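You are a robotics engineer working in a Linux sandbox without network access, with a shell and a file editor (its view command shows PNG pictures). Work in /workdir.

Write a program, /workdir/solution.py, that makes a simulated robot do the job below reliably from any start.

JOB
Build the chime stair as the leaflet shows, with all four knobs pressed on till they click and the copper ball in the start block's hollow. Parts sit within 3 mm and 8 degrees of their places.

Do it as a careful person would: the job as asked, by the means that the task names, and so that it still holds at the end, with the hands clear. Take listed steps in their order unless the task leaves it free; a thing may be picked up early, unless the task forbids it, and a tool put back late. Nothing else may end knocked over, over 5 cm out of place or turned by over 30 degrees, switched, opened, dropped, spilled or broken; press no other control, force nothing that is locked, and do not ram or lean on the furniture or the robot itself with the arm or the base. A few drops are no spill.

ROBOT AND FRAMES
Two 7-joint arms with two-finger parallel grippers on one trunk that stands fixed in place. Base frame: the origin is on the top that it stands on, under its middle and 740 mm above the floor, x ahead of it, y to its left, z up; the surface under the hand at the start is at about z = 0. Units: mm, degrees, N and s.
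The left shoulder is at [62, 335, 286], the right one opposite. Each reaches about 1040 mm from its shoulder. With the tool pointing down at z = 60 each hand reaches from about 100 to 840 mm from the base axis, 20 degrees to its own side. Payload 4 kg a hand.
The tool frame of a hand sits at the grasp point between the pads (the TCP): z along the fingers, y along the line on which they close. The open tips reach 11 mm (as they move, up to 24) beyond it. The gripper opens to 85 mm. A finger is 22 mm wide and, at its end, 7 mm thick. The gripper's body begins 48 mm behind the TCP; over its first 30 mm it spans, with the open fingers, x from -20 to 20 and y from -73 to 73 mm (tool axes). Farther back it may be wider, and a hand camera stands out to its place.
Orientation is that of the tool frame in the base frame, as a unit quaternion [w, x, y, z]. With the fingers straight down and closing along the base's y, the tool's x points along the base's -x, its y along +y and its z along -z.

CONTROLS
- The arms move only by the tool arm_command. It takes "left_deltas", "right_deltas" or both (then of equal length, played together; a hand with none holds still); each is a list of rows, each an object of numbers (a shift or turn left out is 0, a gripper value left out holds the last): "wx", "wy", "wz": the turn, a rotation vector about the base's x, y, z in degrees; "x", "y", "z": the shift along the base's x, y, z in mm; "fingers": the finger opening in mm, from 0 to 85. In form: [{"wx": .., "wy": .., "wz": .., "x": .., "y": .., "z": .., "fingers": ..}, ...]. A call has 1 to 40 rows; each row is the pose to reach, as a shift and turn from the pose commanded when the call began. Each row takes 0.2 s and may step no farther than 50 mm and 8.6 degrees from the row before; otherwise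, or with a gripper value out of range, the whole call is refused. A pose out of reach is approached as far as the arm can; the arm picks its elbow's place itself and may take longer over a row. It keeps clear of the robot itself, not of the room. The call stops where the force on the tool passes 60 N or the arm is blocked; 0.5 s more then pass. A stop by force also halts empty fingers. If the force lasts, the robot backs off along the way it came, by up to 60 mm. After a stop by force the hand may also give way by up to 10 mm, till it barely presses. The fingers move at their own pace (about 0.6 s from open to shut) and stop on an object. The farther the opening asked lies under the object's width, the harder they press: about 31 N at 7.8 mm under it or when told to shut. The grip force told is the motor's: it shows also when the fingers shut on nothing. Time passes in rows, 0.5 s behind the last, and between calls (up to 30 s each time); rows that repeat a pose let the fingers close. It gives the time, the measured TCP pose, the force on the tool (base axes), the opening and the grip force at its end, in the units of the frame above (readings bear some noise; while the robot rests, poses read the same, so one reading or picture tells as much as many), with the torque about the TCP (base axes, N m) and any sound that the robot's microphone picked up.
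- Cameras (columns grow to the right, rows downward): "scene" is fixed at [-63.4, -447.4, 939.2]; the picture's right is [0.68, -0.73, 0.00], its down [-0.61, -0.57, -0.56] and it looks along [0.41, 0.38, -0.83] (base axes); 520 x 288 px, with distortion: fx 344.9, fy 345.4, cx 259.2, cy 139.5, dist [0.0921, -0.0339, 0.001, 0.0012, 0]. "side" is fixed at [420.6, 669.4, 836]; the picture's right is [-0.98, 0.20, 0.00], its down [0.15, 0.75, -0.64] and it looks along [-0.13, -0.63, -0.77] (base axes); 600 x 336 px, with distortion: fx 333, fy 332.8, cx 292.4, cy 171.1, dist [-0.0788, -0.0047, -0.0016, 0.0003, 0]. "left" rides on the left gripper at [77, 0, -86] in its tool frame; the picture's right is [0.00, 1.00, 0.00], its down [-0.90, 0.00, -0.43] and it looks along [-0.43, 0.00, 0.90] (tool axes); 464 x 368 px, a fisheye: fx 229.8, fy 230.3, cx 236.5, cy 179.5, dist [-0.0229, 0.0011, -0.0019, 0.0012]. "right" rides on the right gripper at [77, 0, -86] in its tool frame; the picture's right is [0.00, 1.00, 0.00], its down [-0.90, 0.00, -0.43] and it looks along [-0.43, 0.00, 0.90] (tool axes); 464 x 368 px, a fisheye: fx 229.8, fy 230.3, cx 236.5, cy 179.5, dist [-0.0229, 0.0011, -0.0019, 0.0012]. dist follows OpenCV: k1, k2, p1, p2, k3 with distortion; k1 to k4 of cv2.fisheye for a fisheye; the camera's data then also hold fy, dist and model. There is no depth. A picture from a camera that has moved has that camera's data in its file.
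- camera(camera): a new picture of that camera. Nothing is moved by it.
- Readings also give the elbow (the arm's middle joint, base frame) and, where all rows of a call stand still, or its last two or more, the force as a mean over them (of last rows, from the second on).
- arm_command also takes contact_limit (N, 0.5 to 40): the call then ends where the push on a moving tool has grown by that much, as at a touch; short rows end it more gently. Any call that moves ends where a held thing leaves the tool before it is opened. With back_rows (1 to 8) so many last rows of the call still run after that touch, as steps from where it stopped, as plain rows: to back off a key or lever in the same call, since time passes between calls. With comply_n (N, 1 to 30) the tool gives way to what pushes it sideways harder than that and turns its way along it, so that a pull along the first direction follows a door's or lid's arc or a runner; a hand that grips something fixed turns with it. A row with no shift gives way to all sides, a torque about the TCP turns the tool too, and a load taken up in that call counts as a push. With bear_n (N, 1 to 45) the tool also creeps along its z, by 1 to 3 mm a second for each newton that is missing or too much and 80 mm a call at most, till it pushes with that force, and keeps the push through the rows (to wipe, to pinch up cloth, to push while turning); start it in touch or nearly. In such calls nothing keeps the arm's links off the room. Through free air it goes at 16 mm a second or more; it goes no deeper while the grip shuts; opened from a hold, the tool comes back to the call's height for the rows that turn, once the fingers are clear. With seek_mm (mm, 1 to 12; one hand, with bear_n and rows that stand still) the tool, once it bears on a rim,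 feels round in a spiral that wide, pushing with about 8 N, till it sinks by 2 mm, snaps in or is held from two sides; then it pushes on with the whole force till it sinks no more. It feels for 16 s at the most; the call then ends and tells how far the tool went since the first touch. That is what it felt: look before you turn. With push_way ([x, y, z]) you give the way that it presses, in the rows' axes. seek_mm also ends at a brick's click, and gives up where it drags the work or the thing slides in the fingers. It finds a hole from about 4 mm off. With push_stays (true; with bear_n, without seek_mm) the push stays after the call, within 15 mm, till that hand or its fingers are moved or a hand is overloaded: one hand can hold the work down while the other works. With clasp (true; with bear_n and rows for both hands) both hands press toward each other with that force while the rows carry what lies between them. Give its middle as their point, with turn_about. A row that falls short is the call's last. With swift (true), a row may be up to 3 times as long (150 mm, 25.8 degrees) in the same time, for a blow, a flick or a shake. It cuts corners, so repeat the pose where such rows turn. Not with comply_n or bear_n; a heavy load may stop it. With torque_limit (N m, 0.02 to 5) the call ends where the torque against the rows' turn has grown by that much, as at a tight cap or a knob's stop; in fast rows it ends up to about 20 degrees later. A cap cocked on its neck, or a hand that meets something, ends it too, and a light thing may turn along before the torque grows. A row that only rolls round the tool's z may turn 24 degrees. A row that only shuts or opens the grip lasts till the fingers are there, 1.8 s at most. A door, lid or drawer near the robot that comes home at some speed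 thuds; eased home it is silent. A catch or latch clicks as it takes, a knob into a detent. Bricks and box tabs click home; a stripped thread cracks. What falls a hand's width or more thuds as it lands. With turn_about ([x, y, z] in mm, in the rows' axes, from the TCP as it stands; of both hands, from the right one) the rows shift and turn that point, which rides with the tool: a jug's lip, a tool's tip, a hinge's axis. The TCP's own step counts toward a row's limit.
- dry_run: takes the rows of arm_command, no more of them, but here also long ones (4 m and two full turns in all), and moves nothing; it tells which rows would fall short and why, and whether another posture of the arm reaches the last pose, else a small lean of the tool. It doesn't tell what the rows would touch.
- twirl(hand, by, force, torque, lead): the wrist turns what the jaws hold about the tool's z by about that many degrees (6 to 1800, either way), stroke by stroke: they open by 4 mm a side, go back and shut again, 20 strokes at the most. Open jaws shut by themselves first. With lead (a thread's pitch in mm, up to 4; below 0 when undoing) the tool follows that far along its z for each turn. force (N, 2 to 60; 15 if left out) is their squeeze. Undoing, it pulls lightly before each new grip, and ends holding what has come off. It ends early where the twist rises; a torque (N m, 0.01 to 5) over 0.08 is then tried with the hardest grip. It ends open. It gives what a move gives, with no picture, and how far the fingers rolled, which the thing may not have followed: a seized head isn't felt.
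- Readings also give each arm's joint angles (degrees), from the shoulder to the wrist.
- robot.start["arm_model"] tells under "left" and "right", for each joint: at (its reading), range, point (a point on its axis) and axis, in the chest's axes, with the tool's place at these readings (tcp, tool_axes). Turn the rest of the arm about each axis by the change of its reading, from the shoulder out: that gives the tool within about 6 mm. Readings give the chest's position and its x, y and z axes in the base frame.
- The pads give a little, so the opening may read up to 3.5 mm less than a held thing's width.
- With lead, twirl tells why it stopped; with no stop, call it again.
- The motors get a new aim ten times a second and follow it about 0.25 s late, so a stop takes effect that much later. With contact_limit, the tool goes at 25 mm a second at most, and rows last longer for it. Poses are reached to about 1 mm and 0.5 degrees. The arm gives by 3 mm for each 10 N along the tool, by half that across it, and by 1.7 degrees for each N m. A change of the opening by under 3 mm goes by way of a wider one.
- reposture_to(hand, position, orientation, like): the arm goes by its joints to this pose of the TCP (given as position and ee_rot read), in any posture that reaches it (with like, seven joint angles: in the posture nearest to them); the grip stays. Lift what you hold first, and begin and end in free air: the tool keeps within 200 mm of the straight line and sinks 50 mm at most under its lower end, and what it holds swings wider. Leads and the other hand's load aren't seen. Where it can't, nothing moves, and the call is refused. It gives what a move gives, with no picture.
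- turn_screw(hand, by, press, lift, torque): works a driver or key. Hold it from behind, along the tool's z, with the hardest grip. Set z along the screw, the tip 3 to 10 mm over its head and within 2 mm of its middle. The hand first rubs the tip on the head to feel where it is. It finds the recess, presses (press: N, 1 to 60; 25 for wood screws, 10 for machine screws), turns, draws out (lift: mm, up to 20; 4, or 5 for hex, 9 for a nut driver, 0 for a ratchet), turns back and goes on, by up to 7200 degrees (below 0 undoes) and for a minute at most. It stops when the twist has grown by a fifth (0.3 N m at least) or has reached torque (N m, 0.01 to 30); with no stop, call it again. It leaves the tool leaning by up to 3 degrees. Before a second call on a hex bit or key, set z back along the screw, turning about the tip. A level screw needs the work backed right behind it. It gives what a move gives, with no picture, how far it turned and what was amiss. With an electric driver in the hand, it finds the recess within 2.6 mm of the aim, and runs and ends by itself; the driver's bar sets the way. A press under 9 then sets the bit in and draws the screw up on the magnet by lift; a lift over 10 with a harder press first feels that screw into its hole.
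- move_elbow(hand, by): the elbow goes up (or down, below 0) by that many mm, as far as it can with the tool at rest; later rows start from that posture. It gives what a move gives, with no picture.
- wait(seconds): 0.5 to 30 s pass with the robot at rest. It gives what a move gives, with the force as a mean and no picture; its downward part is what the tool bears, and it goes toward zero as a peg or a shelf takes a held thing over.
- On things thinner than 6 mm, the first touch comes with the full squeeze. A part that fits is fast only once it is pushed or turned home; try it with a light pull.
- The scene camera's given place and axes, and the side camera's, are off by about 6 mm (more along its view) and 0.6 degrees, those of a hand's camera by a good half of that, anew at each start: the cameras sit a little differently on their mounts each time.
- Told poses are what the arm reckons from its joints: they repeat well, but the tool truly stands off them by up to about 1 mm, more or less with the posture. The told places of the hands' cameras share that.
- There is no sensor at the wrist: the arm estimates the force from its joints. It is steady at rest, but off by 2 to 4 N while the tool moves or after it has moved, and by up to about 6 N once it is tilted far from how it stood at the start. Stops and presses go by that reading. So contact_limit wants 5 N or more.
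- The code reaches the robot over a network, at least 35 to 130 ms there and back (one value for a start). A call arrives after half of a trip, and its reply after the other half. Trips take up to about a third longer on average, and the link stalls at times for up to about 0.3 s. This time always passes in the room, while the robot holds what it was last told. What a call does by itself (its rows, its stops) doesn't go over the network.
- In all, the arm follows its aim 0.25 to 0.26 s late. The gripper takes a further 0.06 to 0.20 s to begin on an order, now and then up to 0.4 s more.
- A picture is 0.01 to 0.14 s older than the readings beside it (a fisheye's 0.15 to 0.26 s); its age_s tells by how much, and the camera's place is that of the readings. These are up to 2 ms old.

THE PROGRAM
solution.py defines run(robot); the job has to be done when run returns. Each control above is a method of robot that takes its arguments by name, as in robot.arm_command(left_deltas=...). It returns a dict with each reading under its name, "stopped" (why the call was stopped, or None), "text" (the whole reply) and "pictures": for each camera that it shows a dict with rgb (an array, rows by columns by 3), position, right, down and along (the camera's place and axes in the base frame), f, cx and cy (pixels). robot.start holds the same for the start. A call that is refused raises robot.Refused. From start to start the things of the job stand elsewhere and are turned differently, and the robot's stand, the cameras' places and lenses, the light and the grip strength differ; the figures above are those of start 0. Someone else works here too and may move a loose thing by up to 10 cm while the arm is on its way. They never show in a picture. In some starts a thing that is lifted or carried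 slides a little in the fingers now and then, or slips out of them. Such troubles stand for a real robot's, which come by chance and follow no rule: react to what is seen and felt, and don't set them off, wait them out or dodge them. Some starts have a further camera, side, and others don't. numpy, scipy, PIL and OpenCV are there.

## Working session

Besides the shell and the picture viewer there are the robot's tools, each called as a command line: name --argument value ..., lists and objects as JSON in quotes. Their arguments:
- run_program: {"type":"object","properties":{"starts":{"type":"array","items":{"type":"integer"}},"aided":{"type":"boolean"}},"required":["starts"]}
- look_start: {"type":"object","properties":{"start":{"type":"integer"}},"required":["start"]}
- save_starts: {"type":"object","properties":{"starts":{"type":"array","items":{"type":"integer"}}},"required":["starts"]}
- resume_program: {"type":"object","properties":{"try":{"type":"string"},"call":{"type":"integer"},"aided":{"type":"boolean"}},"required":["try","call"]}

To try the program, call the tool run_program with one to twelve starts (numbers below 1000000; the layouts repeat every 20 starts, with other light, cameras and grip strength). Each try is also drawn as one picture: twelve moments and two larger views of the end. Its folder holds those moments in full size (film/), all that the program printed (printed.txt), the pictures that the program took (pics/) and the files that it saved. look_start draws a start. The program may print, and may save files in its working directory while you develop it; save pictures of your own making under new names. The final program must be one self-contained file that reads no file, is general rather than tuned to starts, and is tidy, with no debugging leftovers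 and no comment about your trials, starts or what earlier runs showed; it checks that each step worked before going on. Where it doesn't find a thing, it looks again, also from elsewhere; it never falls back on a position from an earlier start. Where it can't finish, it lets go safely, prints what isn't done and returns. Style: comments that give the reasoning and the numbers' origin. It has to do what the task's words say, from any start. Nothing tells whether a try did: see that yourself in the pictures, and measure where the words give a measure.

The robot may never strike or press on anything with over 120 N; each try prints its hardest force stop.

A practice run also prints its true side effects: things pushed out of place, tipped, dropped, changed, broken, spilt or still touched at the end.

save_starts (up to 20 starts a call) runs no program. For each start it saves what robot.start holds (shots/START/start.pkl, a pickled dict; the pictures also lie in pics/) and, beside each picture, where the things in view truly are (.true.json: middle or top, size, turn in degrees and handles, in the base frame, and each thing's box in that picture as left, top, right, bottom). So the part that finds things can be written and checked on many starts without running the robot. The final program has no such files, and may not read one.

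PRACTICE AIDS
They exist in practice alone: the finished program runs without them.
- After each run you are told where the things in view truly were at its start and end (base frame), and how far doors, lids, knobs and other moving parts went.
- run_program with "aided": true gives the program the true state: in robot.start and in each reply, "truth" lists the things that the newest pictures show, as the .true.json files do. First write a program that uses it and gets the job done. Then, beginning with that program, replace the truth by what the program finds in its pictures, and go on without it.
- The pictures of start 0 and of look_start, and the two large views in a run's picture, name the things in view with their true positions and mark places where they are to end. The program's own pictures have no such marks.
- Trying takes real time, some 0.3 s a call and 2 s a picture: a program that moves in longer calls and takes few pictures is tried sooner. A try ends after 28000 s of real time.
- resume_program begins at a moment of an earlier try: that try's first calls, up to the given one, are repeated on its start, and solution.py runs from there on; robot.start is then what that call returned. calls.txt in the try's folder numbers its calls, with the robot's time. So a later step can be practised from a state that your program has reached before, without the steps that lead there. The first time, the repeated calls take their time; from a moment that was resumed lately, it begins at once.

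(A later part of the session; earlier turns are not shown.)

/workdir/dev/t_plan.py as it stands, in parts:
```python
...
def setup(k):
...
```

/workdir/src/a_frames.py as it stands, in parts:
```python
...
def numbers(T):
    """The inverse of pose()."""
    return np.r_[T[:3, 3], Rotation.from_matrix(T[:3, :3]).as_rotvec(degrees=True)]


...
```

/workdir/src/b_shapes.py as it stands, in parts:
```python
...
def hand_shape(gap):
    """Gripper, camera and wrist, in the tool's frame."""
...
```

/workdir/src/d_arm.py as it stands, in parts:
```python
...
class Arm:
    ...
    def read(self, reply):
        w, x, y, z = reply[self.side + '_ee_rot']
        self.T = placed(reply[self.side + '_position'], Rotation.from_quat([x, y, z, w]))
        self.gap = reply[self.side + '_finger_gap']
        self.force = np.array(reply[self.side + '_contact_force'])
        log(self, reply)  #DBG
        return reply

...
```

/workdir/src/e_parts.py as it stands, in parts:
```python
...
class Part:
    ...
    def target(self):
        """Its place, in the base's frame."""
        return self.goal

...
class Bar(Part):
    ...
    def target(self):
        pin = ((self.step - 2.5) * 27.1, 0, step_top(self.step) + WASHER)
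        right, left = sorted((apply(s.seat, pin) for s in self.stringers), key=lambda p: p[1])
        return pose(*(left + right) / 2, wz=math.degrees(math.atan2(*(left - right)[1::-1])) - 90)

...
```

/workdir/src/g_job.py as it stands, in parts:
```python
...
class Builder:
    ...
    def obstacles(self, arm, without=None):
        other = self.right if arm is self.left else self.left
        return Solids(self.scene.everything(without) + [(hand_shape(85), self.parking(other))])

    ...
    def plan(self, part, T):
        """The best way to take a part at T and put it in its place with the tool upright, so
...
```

```bash
cd /workdir; cat src/f_scene.py src/g_job.py
```

```text
# ---------------------------------------------------------------- the table and what is on it

CRUISE = 140.0          # what is carried stays this high: the finished stair stands 127 tall
SEEN = 0.5              # a thing counts as seen if this share of its edge points is met

# How far off a guess may be: for a first find, for a thing on a known floor, and for the base.
# Height and tilt are left as free as the arm's own errors need.
ROUGH = (10, 10, 4, 0.5, 0.5, 4)
STANDING = (4, 4, 0.5, 0.15, 0.15, 4)
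WORK = (2, 2, 0.8, 0.15, 0.15, 0.7)


class Scene:
    """What is known of the things on the table."""

    def __init__(self):
        stringers = [Stringer(groove) for groove in GROOVES]
        # From the low end upward, so that the fingers always have a free step beside them.
        bars = [Bar(colour, stringers) for colour in reversed(BAR_COLOURS)]
        block = EndPiece('start block', block_shape(), -106, 44, 78, (8, 84))
        box = EndPiece('end box', box_shape(), 106, 42, 25, (-8, 27))
        self.ball = Ball(block)
        self.parts = [*stringers, *bars, block, box, self.ball,         # the leaflet's order
                      *(Fence(side, block, box) for side in (-1, 1)),
                      *(Knob(piece, side) for piece in (block, box) for side in (-1, 1))]
        self.base = self.corner = None
        self.fixtures = [(mounts_shape(), np.eye(4))]
        self.trays = []
        self.ruled_out = []                 # (kind of part, pose) of what only looked like one

    def stair(self, without=None):
        """The base with the parts that are built in, as one shape."""
        shape = base_shape()
        for part in self.parts:
            if part.seat is not None and part is not without:
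                shape.add(part.shape, part.seat)
        return shape

    def around(self, without=None):
        """Everything known but the stair, as (shape, pose) pairs."""
        loose = [(p.shape, p.T) for p in self.parts if p.T is not None and p is not without]
        return self.fixtures + self.trays + loose

    def everything(self, without=None):
        stair = [] if self.base is None else [(self.stair(without), self.base)]
        return self.around(without) + stair

    def floor(self, T):
        """The height of the surface under a pose."""
        floors = [(tray.solids[0][1], at, TRAY_FLOOR) for tray, at in self.trays]
        for half, at, z in floors:
            if (np.abs(apply(inv(at), T[:3, 3])[:2]) < half[:2]).all():
                return z
        return 0.0

    def facings(self):
        """Directions to try for the hand: all round, and exactly along the base and the trays."""
        along = [heading(T) for T in [self.base] + [at for _, at in self.trays]]
        return [*range(0, 360, 20), *(yaw + turn for yaw in along for turn in range(0, 360, 90))]

    def refit(self, shape, T, views, others, spread=STANDING, turns=True):
        """Fit a shape from T, and from the quarter turns that a sweep might mistake for it."""
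        best = (-1, None)
        for turn in range(0, max(shape.period, 1), 90) if turns else [0]:
            guess = Guess(T @ pose(wz=turn), spread)
            share, = fit(views, [(shape, guess)], others, reaches=(6, 4, 2.5, 1.5))
            if share > best[0]:
                best = (share, guess.T)
        return best

    def find(self, shape, views, z, others, spread=STANDING, centre=None, radius=300, **options):
        """Where the views show a shape, best first, as (share, pose). z None: on the floor."""
        found, tried = [], []
        for view in views:
            middle = view.tool[:2, 3] if centre is None else centre
            for T in view.sweep(shape, middle, radius, 2 if z is None else z, **options):
                if all(apart(T, other) > 3 for other in tried):
                    tried.append(T)
                    start = levelled(T, self.floor(T) if z is None else z)
                    found.append(self.refit(shape, start, views, others, spread, 'yaws' not in options))
        found.sort(key=lambda entry: -entry[0])
        distinct = []
        for share, T in found:
            if share > SEEN and all(apart(T, other) > 12 for _, other in distinct):
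                distinct.append((share, T))
        note('find', [(round(s, 2), numbers(T)[:3].round(1).tolist(), round(heading(T), 1)) for s, T in distinct[:6]], 'next', [round(s, 2) for s, _ in found if s <= SEEN][:1])  #DBG
        return distinct

    def spot(self, part, views, **where):
        """Look in these views for a part, and for those of its twins that aren't known yet."""
        twins = [p for p in self.parts if p.name == part.name and p.T is None and p.seat is None]
        twins.sort(key=lambda p: p is not part)
        note('spot', part.name)  #DBG
        found = self.find(part.shape, views, part.waits_at, self.everything(),
                          keep=3 + len(twins), **where)
        for _, T in found:
            middle = apply(T, part.shape.skin.mean(0))[None]
            if (twins and Solids(self.everything()).clearance(middle, 2) > 1
                    and all(name != part.name or apart(T, at) > 10 for name, at in self.ruled_out)):
                twins.pop(0).T = T
        return part.T is not None


# ---------------------------------------------------------------- the job

Plan = collections.namedtuple('Plan', 'cost arm take put')


class Builder:
    def __init__(self, robot):
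        self.scene = Scene()
        self.left, self.right = self.arms = Arm(robot, 'left'), Arm(robot, 'right')
        self.busy = None                    # the arm that isn't parked

    # ---- moving about

    def parking(self, arm):
        """Out of the other arm's way, and with a view of its own tray."""
        if arm is self.left:
            return downward(370, max(self.scene.base[1, 3] + 380, 400), 260, -90)
        return downward(330, max(self.scene.corner[1, 3] + 210, -520), 260, 90)

    def obstacles(self, arm, without=None):
        other = self.right if arm is self.left else self.left
        return Solids(self.scene.everything(without) + [(hand_shape(85), self.parking(other))])

    def park(self):
        if self.busy:
            arm = self.busy
            self.travel(arm, self.parking(arm), 85)
            self.busy = None

    def travel(self, arm, goal, gap=None, load=None):
        """Up to cruising height, across, and down to `goal`. An empty hand takes the opening
        `gap` on the way up; `load` is the skin of what it holds, in the tool's frame."""
        if self.busy is not arm:
            self.park()
            self.busy = arm
        skin = hand_shape(round(max(arm.gap, gap or 0))).skin
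        skin = skin if load is None else np.vstack([skin, load])
        start, end = (raised(T, max(0, CRUISE - apply(T, skin)[:, 2].min())) for T in (arm.T, goal))
        stopped = start[2, 3] > arm.T[2, 3] + 2 and arm.move(start, step=25)
        if gap is not None and abs(gap - arm.gap) > 2:
            arm.command(np.zeros((1, 6)), fingers=gap)
        for stop in self.route(arm, start, end, skin):
            stopped = stopped or arm.swing(stop)
        if not stopped and end[2, 3] > goal[2, 3] + 2:
            stopped = arm.move(goal, step=25)
        if stopped:
            raise Trouble(stopped)

    def route(self, arm, start, end, skin):
        """The poses to swing through. The joints turn evenly, so the hand goes in an arc round
        the shoulder; where that passes too near the leaflet or a wall, it is drawn in."""
        if arm.posture(end) is None:
            raise Trouble('a place is out of reach')
        first, last = arm.posture(start), arm.posture(end)
        if first is None:
            return [end]
        solids = self.obstacles(arm)

        def room(*stops):
            joints = [first, *(arm.posture(T) for T in stops)]
            if any(q is None for q in joints):
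                return -math.inf
            return min(solids.clearance(apply(arm.tool_at(a + (b - a) * k / 8), skin), 15)
                       for a, b in zip(joints, joints[1:]) for k in range(1, 8))

        if room(end) >= 12:
            return [end]
        ways = [[end], [raised(start, 90), raised(end, 90), end]]
        middle = arm.tool_at((first + last) / 2)
        for up, out in itertools.product((60, 120), (0, -80, 80, -160)):
            away = unit(np.r_[middle[:2, 3] - arm.shoulder[:2], 0])
            ways.append([pose(*(out * away + up * Z)) @ middle, end])
        return max(ways, key=lambda stops: room(*stops) - len(stops))

    def view_from(self, x, y):
        """A picture from high over a place, by whichever hand gets there."""
        arms = self.arms if y > self.scene.base[1, 3] + 100 else self.arms[::-1]
        for arm in arms:
            solids = self.obstacles(arm)
            for back, turn in itertools.product((0, 60, 120), (-90, 90, -140, 140, 0)):
                out = unit(np.array([x, y]) - arm.shoulder[:2])
                facing = math.degrees(math.atan2(out[1], out[0])) - turn * arm.sign
                T = downward(x, y, 210, facing)
                T[:2, 3] -= back * out * np.sign(apart(T, pose(*arm.shoulder)) - 400)
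                if self.room(arm, T, 85, solids, 25) >= 25:
                    self.travel(arm, T, 85)
                    return [arm.look()]
        return []

    # ---- getting to know the table

    def survey(self):
        """Find the base and the room, calibrate both cameras on the base, find the parts."""
        scene = self.scene
        for arm in self.arms:
            if arm.swing(downward(370, 230 * arm.sign, 260, -90 * arm.sign)):
                raise Trouble('an arm could not leave its starting place')
        views = {arm: [arm.look()] for arm in self.arms}
        first = views[self.left] + views[self.right]

        def landmark(name, shape, arm, spare, **where):
            for attempt in range(2):
                pictures = first if attempt == 0 else views[arm][-1:]
                found = scene.find(shape, pictures, 0, [], ROUGH, **where)
                if found:
                    return levelled(found[0][1], 0)
                if attempt == 0:
                    arm.swing(spare)
                    views[arm].append(arm.look())
            raise Trouble(f'the {name} was not found')

        middle = downward(330, 30, 280, 180)
        scene.base = landmark('base', base_shape(), self.left, middle, centre=(300, 0))
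        leaflet = leaflet_shape()
        scene.fixtures.append((leaflet, landmark('leaflet', leaflet, self.left, middle,
                                                 centre=(520, 50), yaws=(-3, 0, 3))))
        corner = corner_shape()
        scene.corner = landmark("table's corner", corner, self.right, downward(400, -330, 300, 110),
                                centre=(700, -600), yaws=(0,))
        scene.fixtures.append((corner, scene.corner))
        self.right.swing(self.parking(self.right))
        views[self.right].append(self.right.look())

        for arm in self.arms:
            views[arm] += self.calibrate(arm)
        self.park()
        scene.corner = levelled(scene.refit(corner, scene.corner, views[self.right][:2], [],
                                            turns=False)[1], 0)
        scene.fixtures[-1] = (corner, scene.corner)
        self.take_stock(views[self.left], views[self.right])

    def calibrate(self, arm):
        """The camera sits up to 6 mm and 0.6 degrees off its told place. Seen from three
        sides, the base shows by how much."""
        scene, views = self.scene, []
        x, y = scene.base[:2, 3]
        out = math.degrees(math.atan2(y - arm.shoulder[1], x - arm.shoulder[0]))
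        for turn in (-115, 0, 115):
            self.travel(arm, downward(x, y, 165, out + turn * arm.sign), 85)
            views.append(arm.look())
        base = Guess(scene.base, (10, 10, 0.01, 0.01, 0.01, 3))
        share, = fit(views, [(base_shape(), base)], reaches=(12, 10, 8, 5, 3, 2, 1.5, 1.5),
                     calibrate=True)
        note('calibrated', share, numbers(arm.mount.T), numbers(base.T))  #DBG
        if share < 0.7:
            raise Trouble('the cameras could not be calibrated on the base')
        scene.base = base.T
        if arm is self.left:
            self.park()
            views.append(arm.look())
        return views

    def take_stock(self, left_views, right_views):
        scene = self.scene
        views = left_views + right_views
        for part in scene.parts:
            if isinstance(part, (Stringer, Bar)) and part.T is None:
                scene.spot(part, [left_views[0], left_views[-1]])
        # The pale tray hardly shows against the table, but the stringers stand in clips on it.
        stringers = [p.T for p in scene.parts if isinstance(p, Stringer) and p.T is not None]
        if len(stringers) == 2:
            middle = pose(*(stringers[0][:2, 3] + stringers[1][:2, 3]) / 2, wz=heading(stringers[0]))
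            scene.trays.append((tray_shape(143, 143, LIGHT), middle @ pose(0, -88.5)))
        tray = tray_shape(148.5, 143, DARK)
        for _, T in scene.find(tray, right_views[:3], 0, scene.everything())[:1]:
            scene.trays.append((tray, levelled(T, 0)))
        for kind, pictures in ((Fence, right_views[:2]), (EndPiece, views), (Round, views)):
            for part in scene.parts:
                if isinstance(part, kind) and part.T is None:
                    scene.spot(part, pictures)
                if isinstance(part, Fence) and kind is Fence and part.T is not None:
                    scene.fixtures.append((fence_stand_shape(), part.T))

    def search(self, part):
        """Go over the whole table, from where the part was last known outward."""
        scene = self.scene
        ys = np.arange(scene.corner[1, 3] + 170, scene.base[1, 3] + 520, 190)
        places = sorted(itertools.product((250, 480), ys), key=lambda p: norm(p - part.last_seen))
        for x, y in [part.last_seen, *places]:
            if scene.spot(part, self.view_from(x, y), radius=240):
                return
        raise Trouble('it was not found')

    # ---- choosing a grip

    @staticmethod
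    def room(arm, T, gap, solids, enough=5.0):
        """The hand's clearance at T and on the way straight down to it."""
        if arm.posture(T) is None or arm.posture(raised(T, 120)) is None:
            return -math.inf
        skin = apply(T, hand_shape(round(gap)).skin)
        for height in (0, 20, 50):
            enough = solids.clearance(skin + height * Z, enough) if enough > 0 else enough
        return enough

    def rate(self, arm, grips, T, solids):
        """For each tag the best of the grips that can be made on a part at T: (cost, grip)."""
        best = {}
        for grip in sorted(grips, key=lambda g: g.cost):
            tool = T @ grip.T
            joints = arm.posture(tool)
            if joints is None:
                continue
            cost = grip.cost + abs(joints[6]) / 200 + max(0, abs(joints[6]) - 145) / 8
            if cost < best.get(grip.tag, [math.inf])[0]:
                room = self.room(arm, tool, grip.width + OPEN_BY, solids, 3.0)
                cost += 4 * (3 - room)
                if room > 0.8 and cost < best.get(grip.tag, [math.inf])[0]:
                    best[grip.tag] = (cost, grip)
        return best

    def options(self, part, T):
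        """Both arms, each with what it costs to use it: the farther one has to swap places."""
        near = self.left if T[1, 3] > self.scene.base[1, 3] + 120 else self.right
        return [(arm, 0 if arm is near else 4) for arm in self.arms]

    def plan(self, part, T):
        """The best way to take a part at T and put it in its place with the tool upright, so
        that the camera sees the seat and the push goes straight down. None if there is none."""
        scene, plans = self.scene, []
        facings = scene.facings()
        place = scene.base @ part.target()
        for arm, extra in self.options(part, T):
            solids = self.obstacles(arm, part)
            puts = self.rate(arm, part.grips(np.array(facings) - heading(place)), place, solids)
            puts.pop(None, None)
            for lean in LEANS if part is scene.ball else [0]:
                grips = [g for g in part.grips(np.array(facings) - heading(T), lean) if g.tag in puts]
                takes = self.rate(arm, grips, T, solids)
                plans += [Plan(extra + abs(lean) / 8 + cost + puts[tag][0], arm, grip, puts[tag][1])
                          for tag, (cost, grip) in takes.items()]
                if any(plan.cost < 4 + abs(lean) / 8 for plan in plans):
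                    break
        return min(plans, key=lambda plan: plan.cost, default=None)

    def plan_detour(self, part):
        """For a part close under a shoulder, or turned so that the wrist would run out of turn:
        a grip, leaning if need be, and a free place on the table from which plan() can go on."""
        scene, takes = self.scene, []
        facings = np.array(scene.facings()) - heading(part.T)
        for arm, extra in self.options(part, part.T):
            solids = self.obstacles(arm, part)
            solids_and_part = self.obstacles(arm)
            for lean in LEANS:
                for grip in part.grips(facings, lean):
                    rated = self.rate(arm, [grip], part.T, solids_and_part) if not isinstance(part, Round) else {}
                    takes += [(extra + abs(lean) / 8 + cost, arm, g) for cost, g in rated.values()]
                if isinstance(part, Round):
                    rated = self.rate(arm, part.grips(facings, lean), part.T, solids)
                    takes += [(extra + abs(lean) / 8 + cost, arm, g) for cost, g in rated.values()]
        takes.sort(key=lambda take: take[0])

        solids = Solids(scene.everything(part)[1:])
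        size = norm(part.shape.skin[:, :2], axis=1).max()
        places = [pose(x, y) for x in range(200, 650, 25)
                  for y in np.arange(scene.corner[1, 3], scene.base[1, 3] + 300, 25)]
        places = [T for T in places if solids.clearance(T[None, :3, 3], size + 30) >= size + 30]
        places.sort(key=lambda T: apart(T, part.T) + apart(T, scene.base))
        for cost, arm, grip in takes[:6]:
            solids = self.obstacles(arm, part)
            for place in places:
                if arm.posture(downward(*place[:2, 3], 30, heading(pose(wz=0)))) is None:
                    continue
                turned = [place @ pose(wz=yaw) for yaw in range(0, 360, 30)]
                rated = [(self.rate(arm, [grip], T, solids), T) for T in turned]
                for _, T in sorted(((r[grip.tag][0], T) for r, T in rated if r), key=lambda e: e[0])[:4]:
                    onward = self.plan(part, T)
                    if onward and onward.cost < 4:
                        return Plan(cost, arm, grip, grip), T
        raise Trouble('no way to take it was found')

    # ---- handling a part

    def sight(self, arm, part, turns):
        """Measure a part anew from where the hand is. Somebody may have moved it."""
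        scene, view, before = self.scene, arm.look(), part.T
        z = scene.floor(before) if part.waits_at is None else part.waits_at
        share, T = scene.refit(part.shape, levelled(before, z), [view], scene.everything(part), turns=turns)
        note('sight', part.name, round(share, 2), numbers(inv(before) @ T), numbers(T))  #DBG
        shown(view, [(part.shape, T)], scene.everything(part))  #DBG
        part.last_seen = before[:2, 3]
        if share < SEEN:
            part.T = None
            scene.spot(part, [view], centre=before[:2, 3], radius=130)
            if part.T is None:
                scene.ruled_out.append((part.name, before))
            raise Trouble('it is not where it was')
        part.T = T
        if apart(T, before) > 8 or abs(wrap(heading(T) - heading(before))) > 8:
            raise Trouble('it lies otherwise than it seemed')

    def take(self, arm, part, grip):
        """Pick a part up. Gives its pose in the tool's frame."""
        self.travel(arm, raised(part.T @ grip.T, part.rise + 65), grip.width + OPEN_BY)
        self.sight(arm, part, turns=isinstance(part, EndPiece))
        if arm.move(raised(part.T @ grip.T, part.rise), step=5, contact_limit=10):
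            raise Trouble('something is in the way')
        self.sight(arm, part, turns=False)
        goal = part.T @ grip.T
        arm.move(raised(goal, part.rise - 3))
        if arm.move(goal, step=3, contact_limit=8) and norm(arm.T[:3, 3] - goal[:3, 3]) > 2:
            raise Trouble('the fingers met something')
        arm.trim(goal[:3, 3], 0.5)
        arm.fingers(grip.width - SQUEEZE)
        if not self.holds(arm, grip):
            arm.fingers(grip.width + OPEN_BY)
            raise Trouble('the grip missed')
        # The pads centre it and turn it square; along them it stays where it was.
        x, _, z, _, wy, _ = numbers(inv(arm.T) @ goal)
        part.last_seen, part.T = part.T[:2, 3], None
        arm.glide(16 * Z, step=4)
        return pose(x, 0, z, wy=wy)

    @staticmethod
    def holds(arm, grip):
        """The pads give, so the opening reads up to 3.5 mm under the width."""
        return -4.5 < arm.gap - grip.width < 1.5

    def set_down(self, arm, part, held, place, grip):
        goal = place @ inv(held)
        self.travel(arm, raised(goal, 14), load=apply(held, part.shape.skin))
        arm.move(raised(goal, -2), step=1.2, contact_limit=6)
        part.T = levelled(arm.T @ held, place[2, 3])
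        arm.fingers(grip.width + OPEN_BY)

    def line_up(self, arm, part, held):
        """Measure the held part and the stair in one picture. Gives the part's pose in the
        tool's frame, and the stair's pose as the arm has to reckon it in this posture."""
        scene, view = self.scene, arm.look()
        stair = scene.stair()
        pads = inv(held) @ pose(z=tip_reach(arm.gap) - 6)
        tilt = 0.01 if part is scene.ball else 1
        for spread in ((2, 0.8, 2, 0.4 * tilt, 3 * tilt, 0.4 * tilt), (0.8, 0.5, 0.5, 0.25 * tilt, 0.5 * tilt, 0.25 * tilt)):
            work, load = Guess(scene.base, WORK), Guess(view.tool @ held, spread, pads)
            shares = fit([view], [(stair, work), (part.shape, load)], scene.around(), reaches=(6, 4, 2.5, 1.5, 1.5))
            note('line_up', np.round(shares, 2), 'work', work.strayed(), 'load', load.strayed(), 'off', numbers(inv(work.T @ part.target()) @ load.T))  #DBG
        shown(view, [(stair, work.T), (part.shape, load.T)], scene.around())  #DBG
        if shares[0] < SEEN:
            raise Trouble('the stair is not where it was')
        scene.base = levelled(work.T, 0)
        return inv(view.tool) @ load.T, work.T

    def build_in(self, arm, part, held, grip):
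        scene, target = self.scene, part.target()
        self.travel(arm, scene.base @ raised(target, part.lead + 30) @ inv(held),
                    load=apply(held, part.shape.skin))
        if not self.holds(arm, grip):
            raise Trouble('it slipped out')
        held, work = self.line_up(arm, part, held)
        goal = work @ raised(target, part.lead + 6) @ inv(held)
        arm.move(goal, step=5, contact_limit=8)
        held, work = self.line_up(arm, part, held)
        goal = work @ raised(target, part.lead + 2) @ inv(held)
        arm.move(goal)
        arm.trim(goal[:3, 3])

        def off():
            return numbers(inv(work @ target) @ arm.T @ held)

        note('aligned', off())  #DBG
        arm.glide(-(part.lead + 4) * Z, step=1.2, contact_limit=7)
        note('descended', off())  #DBG
        if off()[2] > 1.5 and part.press:
            arm.command(np.zeros((2, 6)), bear_n=part.press, seek_mm=3)
            note('sought', off())  #DBG
        elif part.press > 20:
            arm.command(np.zeros((6, 6)), bear_n=part.press)
            note('pressed', off())  #DBG
        arm.fingers(grip.width + OPEN_BY - 3)
        arm.glide(55 * Z, step=12)
        self.inspect(arm, part)

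    def inspect(self, arm, part):
        scene, view, target = self.scene, arm.look(), part.target()
        stair = scene.stair(part)
        for spread in ((1.5, 1.5, 2, 2, 2, 1.5), (1, 1, 0.2, 0.1, 0.1, 1)):
            work = Guess(scene.base, WORK)
            fit([view], [(stair, work)], scene.around() + [(part.shape, scene.base @ target)])
            guess = Guess(work.T @ target, spread)
            share, = fit([view], [(part.shape, guess)], scene.around() + [(stair, work.T)])
            note('inspect', part.name, round(share, 2), guess.strayed(), 'work', work.strayed())  #DBG
        shown(view, [(stair, work.T), (part.shape, guess.T)], scene.around())  #DBG
        scene.base = levelled(work.T, 0)
        part.seat = levelled(inv(work.T) @ guess.T, target[2, 3])

    def install(self, part):
        for _ in range(6):
            try:
                if part.T is None:
                    self.search(part)
                plan, place = self.plan(part, part.T), None
                if plan is None:
                    plan, place = self.plan_detour(part)
                note('plan', part.name, plan.arm.side, round(plan.cost, 1), numbers(plan.take.T), plan.take.tag, None if place is None else numbers(place))  #DBG
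                held = self.take(plan.arm, part, plan.take) @ inv(plan.put.T)
                if place is None:
                    self.build_in(plan.arm, part, held, plan.put)
                    return True
                self.set_down(plan.arm, part, held, place, plan.put)
            except Trouble as trouble:
                note('TROUBLE', part.name, trouble)  #DBG
        return False

    def build(self):
        self.survey()
        for part in self.scene.parts:
            checkpoint(self, part)  #DBG
            if not self.install(part):
                break
        self.park()


def run(robot):
    Builder(robot).build()
```

```bash
cd /workdir; cat src/y_dev.py dev/build.py dev/t.py dev/t_plan.py dev/truths.py dev/t_detect.py
```

```text
# ================= development hooks (not part of the final program)
import time, pickle, os, traceback, copy
np.set_printoptions(suppress=True, linewidth=250, precision=2)
DEV = dict(log=None, calls=0, t0=time.time(), n=0, time=0, offline=False)
def note(*a):
    if DEV['log'] is not None: print(*[str(x).replace('np.float64', '') for x in a], file=DEV['log'], flush=True)
def log(arm, r):
    DEV['time'] = r['time_s']
    extra = [l for l in r['text'].split('\n') if l and not l.startswith(('time_s', 'left_', 'right_', 'chest', 'stopped in row'))]
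    extra = [l for l in extra if 'joints allow' not in l]
    note('   #%d t%.0f/%.0f' % (DEV['calls'], r['time_s'], time.time() - DEV['t0']), arm.side[0], arm.T[:3, 3].round(1), 'F', arm.force.round(1), 'gap', arm.gap, 'q', np.round(r[arm.side + '_joint angles']).astype(int), 'STOP ' + r['stopped'][:90] if r.get('stopped') else '', ' | '.join(extra)[:330] if DEV['calls'] else '')
def keep(view, arm, picture):
    DEV['n'] += 1; view.number = DEV['n']; view.raw = dict(picture=dict(picture), tcp=arm.T[:3, 3].copy(), gap=arm.gap, side=arm.side)
    view.raw['picture'] = {k: np.array(v) if k == 'rgb' else v for k, v in picture.items()}
    note('   view', view.number)
    pickle.dump(dict(view.raw, mount=arm.mount.T), open('view_%03d.pkl' % view.number, 'wb'))
def shown(view, placed, others):
    if DEV['log'] is not None and not DEV['offline']:
        flat = lambda L: [(s.edges if e else None, s.solids, getattr(s, 'radius', 0), s.convex, T) for (s, T), e in L]
        pickle.dump(dict(placed=flat((p, 1) for p in placed), others=flat((p, 0) for p in others)), open('shown_%03d.pkl' % view.number, 'wb'))
def state_of(b):
    s = b.scene; flat = lambda L: [(sh.solids, T) for sh, T in L]
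    return dict(base=s.base, corner=s.corner, fixtures=flat(s.fixtures), trays=flat(s.trays), ruled_out=s.ruled_out, mounts=[a.mount.T for a in b.arms], busy=b.busy and b.busy.side,
                parts=[{k: v for k, v in vars(p).items() if isinstance(v, (np.ndarray, int, float, bool, type(None)))} for p in s.parts], calls=DEV['calls'], n=DEV['n'])
def restore(b, d):
    s = b.scene
    def shape(solids): sh = Shape(); sh.solids = solids; return sh
    s.base, s.corner, s.ruled_out = d['base'], d['corner'], d['ruled_out']
    s.fixtures, s.trays = ([(shape(a), T) for a, T in d[k]] for k in ('fixtures', 'trays'))
    for a, T in zip(b.arms, d['mounts']): a.mount = Guess(T, [.3] * 3 + [.05] * 3)
    for p, v in zip(s.parts, d['parts']): vars(p).update({k: v[k] for k in ('T', 'seat', 'last_seen')})
    b.busy = {'left': b.left, 'right': b.right, None: None}[d['busy']]; DEV['calls'] = d['calls']; DEV['n'] = d['n']
class Enough(Exception): pass
def checkpoint(b, part):
    k = b.scene.parts.index(part); note('=====', k, part.name, 'call', DEV['calls'], 't', DEV['time'])
    pickle.dump(state_of(b), open('state_%02d.pkl' % k, 'wb'))
    if k >= CONFIG.get('until', 99): raise Enough()
class Counting:
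    def __init__(s, r): s.r = r; s.start = r.start; s.Refused = r.Refused
    def __getattr__(s, n):
        def f(**k): DEV['calls'] += 1; return getattr(s.r, n)(**k)
        return f
_run = run
def run(robot):
    DEV['log'] = open('log.txt', 'w')
    try:
        if 'state' in CONFIG:
            def survey(b):
                restore(b, pickle.loads(CONFIG['state']))
            Builder.survey = survey
        _run(Counting(robot))
    except Enough: pass
    except Exception:
        note(traceback.format_exc()); print(traceback.format_exc()[-600:])
    note('END', DEV['time'], time.time() - DEV['t0']); DEV['log'].close()
    print(' ; '.join(l.strip()[:100] for l in open('log.txt') if l.startswith(('TROUBLE', 'END')))[:900])
import sys,glob,re
args=dict(a.split('=') for a in sys.argv[1:] if '=' in a); final='final' in sys.argv
src=''.join(open(f).read() for f in sorted(glob.glob('/workdir/src/[a-x]_*.py')))
if final: src=''.join(l for l in src.splitlines(True) if '#DBG' not in l)
else:
    cfg={}
    if 'until' in args: cfg['until']=int(args['until'])
    if 'state' in args: cfg['state']=open(args['state'],'rb').read()
    src+=open('/workdir/src/y_dev.py').read()+'CONFIG = %r\n'%cfg
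    if 'extra' in args: src+=open(args['extra']).read()
compile(src,'s','exec'); open('/workdir/solution.py','w').write(src); print(len(src.splitlines()),'lines')
import sys,glob,json,time,pickle; sys.path.insert(0,'/workdir/dev')
for f in sorted(glob.glob('/workdir/src/[a-y]_*.py')): exec(compile(open(f).read(),f,'exec'))
CONFIG={}
from PIL import Image
from truths import truth
np.set_printoptions(suppress=True,linewidth=180,precision=2)
def loadpic(f):
    d=json.load(open(f[:-4]+'.json')); d['rgb']=np.array(Image.open(f).convert('RGB')); return d
def save(a,name='a',k=1):
    im=Image.fromarray(np.clip(a,0,255).astype(np.uint8))
    if k!=1: im=im.resize((int(im.width*k),int(im.height*k)),Image.LANCZOS)
    im.save('/workdir/pics/'+name+'.png')
def mont(ims,cols):
    H=max(i.shape[0] for i in ims); W=max(i.shape[1] for i in ims); rows=(len(ims)+cols-1)//cols
    M=np.zeros((H*rows,W*cols,3),np.uint8)
    for k,i in enumerate(ims): M[(k//cols)*H:(k//cols)*H+i.shape[0],(k%cols)*W:(k%cols)*W+i.shape[1]]=np.clip(i,0,255)
    return M
def toolpose(rep,side):
    q=rep[side+'_ee_rot']; T=np.eye(4); T[:3,:3]=Rotation.from_quat([*q[1:],q[0]]).as_matrix(); T[:3,3]=rep[side+'_position']; return T
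def views(run,mounts=None,gap=85):
    import re,os
    fs=[f for f in sorted(glob.glob(f'/workdir/runs/{run}/pics/*.png')) if not f.split('/')[-1].startswith('000_') and f.endswith(('left.png','right.png'))]
    mounts=mounts or {s:Guess(np.eye(4),[4]*3+[.5]*3) for s in ('left','right')}; out=[]; P=[]
    if run[:3] in ('005','006'):
        num=lambda t:np.array([float(x) for x in t.split()])
        for l in open(f'/workdir/runs/{run}/log.txt'):
            m=re.match(r'(.) (post|to \[(.*?)\]) err \[(.*?)\]',l)
            if m: P.append((num(m[3]) if m[3] else np.array([370,230 if m[1]=='l' else -230,260]))+num(m[4]))
        P=[P[k] for k in [0,1,2,3,4,5,6,8,10,11,12,13,15]]
    for i,f in enumerate(fs):
        p=loadpic(f); s=f.split('_')[-1][:-4]; A=np.array([p['right'],p['down'],p['along']]).T
        v=View(p,P[i] if P else p['position']-A@CAMERA[:3,:3].T@CAMERA[:3,3],mounts[s],gap); v.side=s; v.file=f; out.append(v)
    return out
def calviews(s):
    cal=pickle.load(open('/workdir/dev/cal.pkl','rb'))[s]
    return views(SURVEY[s] if s else '003_start0',{k:Guess(cal[i],[.3]*3+[.05]*3) for i,k in enumerate(('left','right'))}),cal
def rgb_of(v): return np.sqrt(v.light*255).round().astype(np.uint8)
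def overlay(v,placed,k=3,pad=12,reach=1.5,others=(),crop=True,mask=False):
    pts=[]
    for i,(sh,T) in enumerate(placed):
        P,n,o,w=v.find_edges(sh,T,Solids([*others,*placed[:i],*placed[i+1:]]),reach); pts+=list(zip(v.project(P),o,w))
    uv=np.array([p[0] for p in pts]).reshape(-1,2)
    lo,hi=(np.clip(uv.min(0)-pad,0,[463,367]).astype(int),np.clip(uv.max(0)+pad,0,[464,368]).astype(int)) if crop and len(uv) else (np.array([0,0]),np.array([464,368]))
    im=rgb_of(v)
    if mask: im[(cv2.morphologyEx(v.free,cv2.MORPH_GRADIENT,np.ones((2,2),np.uint8))>0)]=(255,255,0)
    if k<0: k=-k/max(hi-lo)
    im=cv2.resize(im[lo[1]:hi[1],lo[0]:hi[0]],None,fx=k,fy=k,interpolation=cv2.INTER_CUBIC)
    for p,o,w in pts: cv2.circle(im,tuple(np.round((p-lo+.5)*k-.5).astype(int).tolist()),1,(0,0,255) if w<.25 else (0,255,255) if abs(o)<.7 else (255,0,0),-1)
    return im
def grid(v,T,u0,u1,v0,v1,k=6,tick=10):
    u,w=np.meshgrid(np.arange(u0,u1,1/k),np.arange(v1,v0,-1/k)); im=v.sample(rgb_of(v),v.project(apply(T,np.dstack([u,w,0*u]))),cv2.INTER_CUBIC); ov=im.copy()
    for a in range(int(np.ceil(u0/tick))*tick,int(u1)+1,tick): cv2.line(ov,(int((a-u0)*k),0),(int((a-u0)*k),9999),(0,255,255)); cv2.putText(im,str(a),(int((a-u0)*k)+1,10),0,.35,(255,0,0))
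    for a in range(int(np.ceil(v0/tick))*tick,int(v1)+1,tick): cv2.line(ov,(0,int((v1-a)*k)),(9999,int((v1-a)*k)),(0,255,255)); cv2.putText(im,str(a),(1,int((v1-a)*k)-2),0,.35,(255,0,0))
    return (im*.8+ov*.2).astype(np.uint8)
SURVEY={int(r.split('start')[1]):r.split('/')[-1] for r in glob.glob('/workdir/runs/00[56]_*')}
exec(open('/workdir/dev/t.py').read())
class Fake:
    def __init__(s,k): s.start=pickle.load(open(f'/workdir/shots/{k}/start.pkl','rb'))
def setup(k):
    b=Builder(Fake(k)); sc=b.scene; T=truth(k); used=[]
    at=lambda t,z:pose(*t['centre'][:2],z,wz=t['yaw'])
    get=lambda n:[t for t in T if n in t['name']]
    sc.base=at(get('base')[0],0); f=get('fence'); mid=pose(*(np.array(f[0]['centre'][:2])+f[1]['centre'][:2])/2,wz=f[0]['yaw'])
    sc.trays.append((tray_shape(143,148.5,DARK),mid@pose(0,-89.5))); y0={8:50,18:50}.get(k,f[0]['centre'][1]+310); x0=683 if k in(5,6,8,18) else 733
    sc.corner=pose(x0,y0-633); sc.fixtures+=[(corner_shape(),sc.corner)]
    cal=pickle.load(open('/workdir/dev/cal.pkl','rb')); sc.fixtures.append((leaflet_shape(),levelled(cal[k][3],0) if k in cal else pose(x0-195,y0)))
    s=get('stringer'); sc.trays.append((tray_shape(143,143,LIGHT),pose(*(np.array(s[0]['centre'][:2])+s[1]['centre'][:2])/2,wz=s[0]['yaw'])@pose(0,-88.5)))
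    for p in sc.parts:
        for t in get(p.name.replace(' bar',' chime')):
            if not any(t is u for u in used):
                used.append(t); p.T=at(t,p.waits_at or sc.floor(at(t,0)))
                if isinstance(p,Fence): sc.fixtures.append((fence_stand_shape(),p.T))
                break
    return b
if __name__=='__main__':
  for k in [int(a) for a in sys.argv[1:]]:
    b=setup(k); out=[]; t0=time.time()
    for p in b.scene.parts:
        if p.T is not None:
            t=time.time(); pl=b.plan(p,p.T); tag=''
            if pl is None:
                try: pl,T=b.plan_detour(p); tag='D(%d,%d)'%tuple(T[:2,3])
                except Trouble: out.append(p.name+' FAIL'); pl=None
            if pl:
                lean=round(math.degrees(math.acos(np.clip(-pl.take.T[2,2],-1,1))))
                if tag or pl.cost>3 or lean: out.append('%s %s%.0f%s%s%s%s'%(p.name,pl.arm.side[0],pl.cost,' lean%d'%lean if lean else '',pl.take.tag if isinstance(p,Round) else '',tag,' %.0fs'%(time.time()-t) if time.time()-t>3 else ''))
        p.seat=p.target(); p.T=None
    print(k,'%.0fs'%(time.time()-t0),' | '.join(out),flush=True)
import json,glob
def truth(s):
    seen={}
    for f in sorted(glob.glob(f'/workdir/shots/{s}/pics/*.true.json')):
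        for t in json.load(open(f))['things']: seen[(t['name'],tuple(t['centre']))]=t
    for f in glob.glob(f'/workdir/runs/00[56]_start{s}/truth.json'):
        for t in json.load(open(f)):
            if not any(k[0]==t['name'] and abs(k[1][0]-t['centre'][0])+abs(k[1][1]-t['centre'][1])<3 for k in seen): seen[(t['name'],tuple(t['centre']))]=t
    return list(seen.values())
if __name__=='__main__':
    for s in range(20):
        T=truth(s); f=lambda n,y=1:' '.join('(%d,%d%s%s)'%(*t['centre'][:2],',%d'%t['yaw'] if y else '','*' if t['foot_top_z'][0]>2 else '') for t in T if n in t['name'])
        print(s,'B',f('base'),'blk',f('block'),'box',f('box'),'ball',f('ball',0),'K',f('knob',0),'F',f('fence'),'S',f('stringer'),'red',f('red'))
exec(open('/workdir/dev/t.py').read())
kinds={'stringer':(stringer_shape(),4,2),'block':(block_shape(),2,1),'box':(box_shape(),2,1),'fence':(fence_shape(),10,2),'knob':(knob_shape(),2,4),'ball':(Sphere(6.5,COPPER),2,1)}
for k,(n,t) in enumerate(BAR_COLOURS.items()): kinds[n]=(bar_shape(k,t),13,1)
kinds['dark']=(tray_shape(148.5,143,DARK),0,1); kinds['white']=(tray_shape(143,143,LIGHT),0,1); kinds['corner']=(corner_shape(),0,1)
LF=leaflet_shape(); B=base_shape()
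for s in [int(a) for a in sys.argv[2:]] or sorted(SURVEY):
    V,c=calviews(s); others=[(LF,c[3]),(B,c[2])]; line=[]
    for name in sys.argv[1].split(','):
        sh,z,n=kinds[name]; t=time.time(); res=[]
        vs=[V[i] for i in ((0,7) if name in BAR_COLOURS or name in('stringer','white') else (0,1,2,12))]
        tr=[x for x in truth(s) if name in x['name'] and (name!='red' or 'bar' in x['name'])]
        for v in vs:
            ctr=apply(v.tool,[0,0,0])[:2]
            for T in v.sweep(sh,ctr if name!='corner' else (700,-550),300,z,keep=n+2,yaws=(0,) if name=='corner' else None):
                best=None
                for flip in ((0,90,180,270) if name in('block','box') else (0,180) if name in('stringer','fence') else (0,90) if name=='dark' else (0,)):
                    g=Guess(T@pose(wz=flip),[5,5,2 if z==2 else .7,.2,.2,5]); r=fit(vs,[(sh,g)],others)[0]
                    if best is None or r[0]>best[0]: best=(r[0],r[1],g.T)
                res.append(best)
        res.sort(key=lambda a:-a[0]); out=[]
        for r in res:
            if all(apart(r[2],o[2])>10 for o in out): out.append(r)
        txt=[]
        for r in out[:n+1+(name=='knob')]:
            m=[x for x in tr if norm(r[2][:2,3]-x['centre'][:2])<5]
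            txt.append('%.2f/%d'%r[:2]+('=%.1f'%norm(r[2][:2,3]-m[0]['centre'][:2])+(',%.0f'%((heading(r[2])-m[0]['yaw']+sh.period/2)%sh.period-sh.period/2) if sh.period else '') if m else '(%d,%d)'%tuple(r[2][:2,3])))
        line.append(name+' '+' '.join(txt)+' %.1fs'%(time.time()-t))
    print(s,' | '.join(line))
```

```bash
cd /workdir; cat > /tmp/prof.py <<'E'
import sys; sys.argv=['x']
exec(open('/workdir/dev/t_plan.py').read().replace("if __name__=='__main__':","if 0:"))
b=setup(0)
print(len(hand_shape(25).skin), len(b.obstacles(b.left).half))
for p in b.scene.parts:
    if p.T is not None:
        t=time.time(); pl=b.plan(p,p.T); print(p.name, numbers(p.T)[[0,1,5]], pl and (pl.arm.side,round(pl.cost,1)), round(time.time()-t,2),flush=True)
    p.seat=p.target(); p.T=None
E
timeout 100 python3 /tmp/prof.py; python3 dev/truths.py
```

```text
3694 153
stringer [410. 298. -91.] ('left', np.float64(0.6)) 0.03
stringer [464. 297. -91.] ('left', np.float64(0.7)) 0.04
purple bar [289. 324. -91.] None 0.03
blue bar [287. 224. -91.] ('right', np.float64(4.6)) 0.03
green bar [289. 374. -91.] None 0.03
yellow bar [287. 174. -91.] ('left', np.float64(0.4)) 0.03
orange bar [290. 424. -91.] None 0.02
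red bar [288. 274. -91.] ('right', np.float64(4.6)) 0.02
start block [484. -80.   5.] ('right', np.float64(0.8)) 0.06
end box [ 187. -172. -176.] ('left', np.float64(4.6)) 0.06
ball [ 389. -242.  158.] None 1.07
fence [ 427. -310.  -90.] ('right', np.float64(5.9)) 0.05
fence [ 481. -310.  -90.] ('right', np.float64(5.9)) 0.05
knob [ 134. -411. -176.] None 0.19
knob [465.  58. -57.] ('right', np.float64(0.1)) 0.44
0 B (325,-7,-85) blk (484,-80,5) box (187,-172,-176) ball (389,-242*) K (134,-411) (465,58) F (427,-310,-90*) (481,-310,-90*) S (410,298,-91*) (464,297,-91*) red (288,274,-91*)
1 B (326,-7,-91) blk (332,-405,12*) box (163,-326,138) ball (339,-190*) K (523,-274) (430,-10) (399,-332*) (258,-268*) F (427,-310,-90*) (481,-310,-90*) S (411,315,-92*) (465,314,-92*) red (288,294,-92*)
2 B (241,13,-179) blk (330,-304,87*) box (179,-347,71) ball (353,-399*) K (226,-257*) (302,-362*) (456,-21) (194,-164) F (427,-310,-90*) (481,-310,-90*) S (409,282,-88*) (463,285,-88*) red (288,253,-88*)
3 B (238,30,178) blk (460,-18,-97) box (274,-496,-130) ball (340,-378*) K (421,82) (175,-360) (177,-228) F (427,-310,-90*) (481,-310,-90*) S (401,309,-85*) (455,314,-85*) red (282,274,-85*)
4 B (320,-105,-90) blk (251,-461,59*) box (193,-209,3) ball (307,-246) K (322,-433*) (629,-420) (618,-384) (179,-277) F (427,-410,-90*) (481,-410,-90*) S (403,237,-83*) (456,244,-83*) red (285,198,-83*)
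5 B (270,-55,-90) blk (611,-319,160) box (411,-13,147) ball (136,-165) K (321,-542) (160,-58) (536,-332) F (377,-360,-90*) (431,-360,-90*) S (358,266,-89*) (412,267,-89*) red (236,239,-89*)
6 B (349,-55,-86) blk (142,42,-109) box (536,-329,-62) ball (195,-349*) K (226,-494*) (342,-295*) F (377,-360,-90*) (431,-360,-90*) S (363,282,-88*) (417,283,-88*) red (241,254,-88*)
7 B (345,-26,177) blk (393,-163,162) box (163,-324,-67) ball (150,-513) K (453,-166) (326,-409*) (226,-538) F (427,-360,-90*) (481,-360,-90*) S (427,250,-90*) (481,250,-90*) red (305,225,-90*)
8 B (219,93,-4) blk (303,-255,129*) box (190,-261,-80*) ball (112,-187) K (395,-65) (208,-360*) (174,-25) (253,-397*) F (365,-288,-89*) (419,-287,-89*) S (359,372,-86*) (413,377,-86*) red (240,338,-86*)
9 B (228,101,150) blk (283,-233,107*) box (468,-17,-112) ball (183,-77) K (385,-198*) (480,149) (252,-413) F (427,-210,-90*) (481,-210,-90*) S (421,403,-90*) (475,403,-90*) red (299,378,-90*)
10 B (330,197,-94) blk (179,31,175) box (135,-241,49) ball (212,101) K (332,-243*) (490,156) (177,99) F (427,-110,-90*) (481,-110,-90*) S (400,537,-82*) (454,544,-82*) red (283,496,-82*)
11 B (330,191,180) blk (296,-133,-13*) box (147,-224,52) ball (335,9) K (390,-25*) (178,-94) F (427,-110,-90*) (481,-110,-90*) S (415,516,-93*) (469,514,-93*) red (292,497,-93*)
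12 B (329,27,-171) blk (363,-391,-8*) box (281,-130,-157) ball (177,-162) K (247,-477) (481,-135) F (427,-310,-90*) (481,-310,-90*) S (427,300,-90*) (481,300,-90*) red (305,275,-90*)
13 B (231,19,1) blk (165,-441,97) box (328,-327,123*) ball (383,-405*) K (615,-316) (362,-542) (374,-177*) (171,-274) F (427,-310,-90*) (481,-310,-90*) S (408,316,-86*) (462,320,-86*) red (288,283,-86*)
14 B (279,-31,-178) blk (176,-201,-38) box (203,-528,-124) ball (460,-73) K (313,-337*) (176,-284) F (427,-360,-90*) (481,-360,-90*) S (395,294,-80*) (448,304,-80*) red (279,249,-80*)
15 B (231,109,-17) blk (446,10,-37) box (178,-155,94) ball (397,-90*) K (191,-39) (303,-329*) F (427,-210,-90*) (481,-210,-90*) S (407,409,-87*) (461,412,-87*) red (287,379,-87*)
16 B (240,99,174) blk (639,-176,-32) box (353,-280,10*) ball (300,-237*) K (179,-96) (432,-82*) (297,-405) (423,-13) F (427,-210,-90*) (481,-210,-90*) S (401,390,-85*) (455,394,-85*) red (281,355,-85*)
17 B (362,-118,149) blk (305,-338,-64*) box (637,-361,-83) ball (211,-582) K (175,-395) (298,-443*) (184,-171) F (427,-410,-90*) (481,-410,-90*) S (414,217,-87*) (468,220,-87*) red (294,185,-87*)
18 B (306,50,-26) blk (130,-206,130) box (346,-317,-125*) ball (394,-254*) K (381,-105) (470,-243) (258,-413*) (595,-300) F (310,-213,0*) (310,-159,0*) S (361,350,-89*) (415,351,-89*) red (239,323,-89*)
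19 B (341,-110,-91) blk (164,-68,-43) box (189,-183,-108) ball (261,-598) K (257,-526*) (454,-241) (465,-118) F (427,-410,-90*) (481,-410,-90*) S (402,243,-83*) (456,249,-83*) red (284,204,-83*)
```

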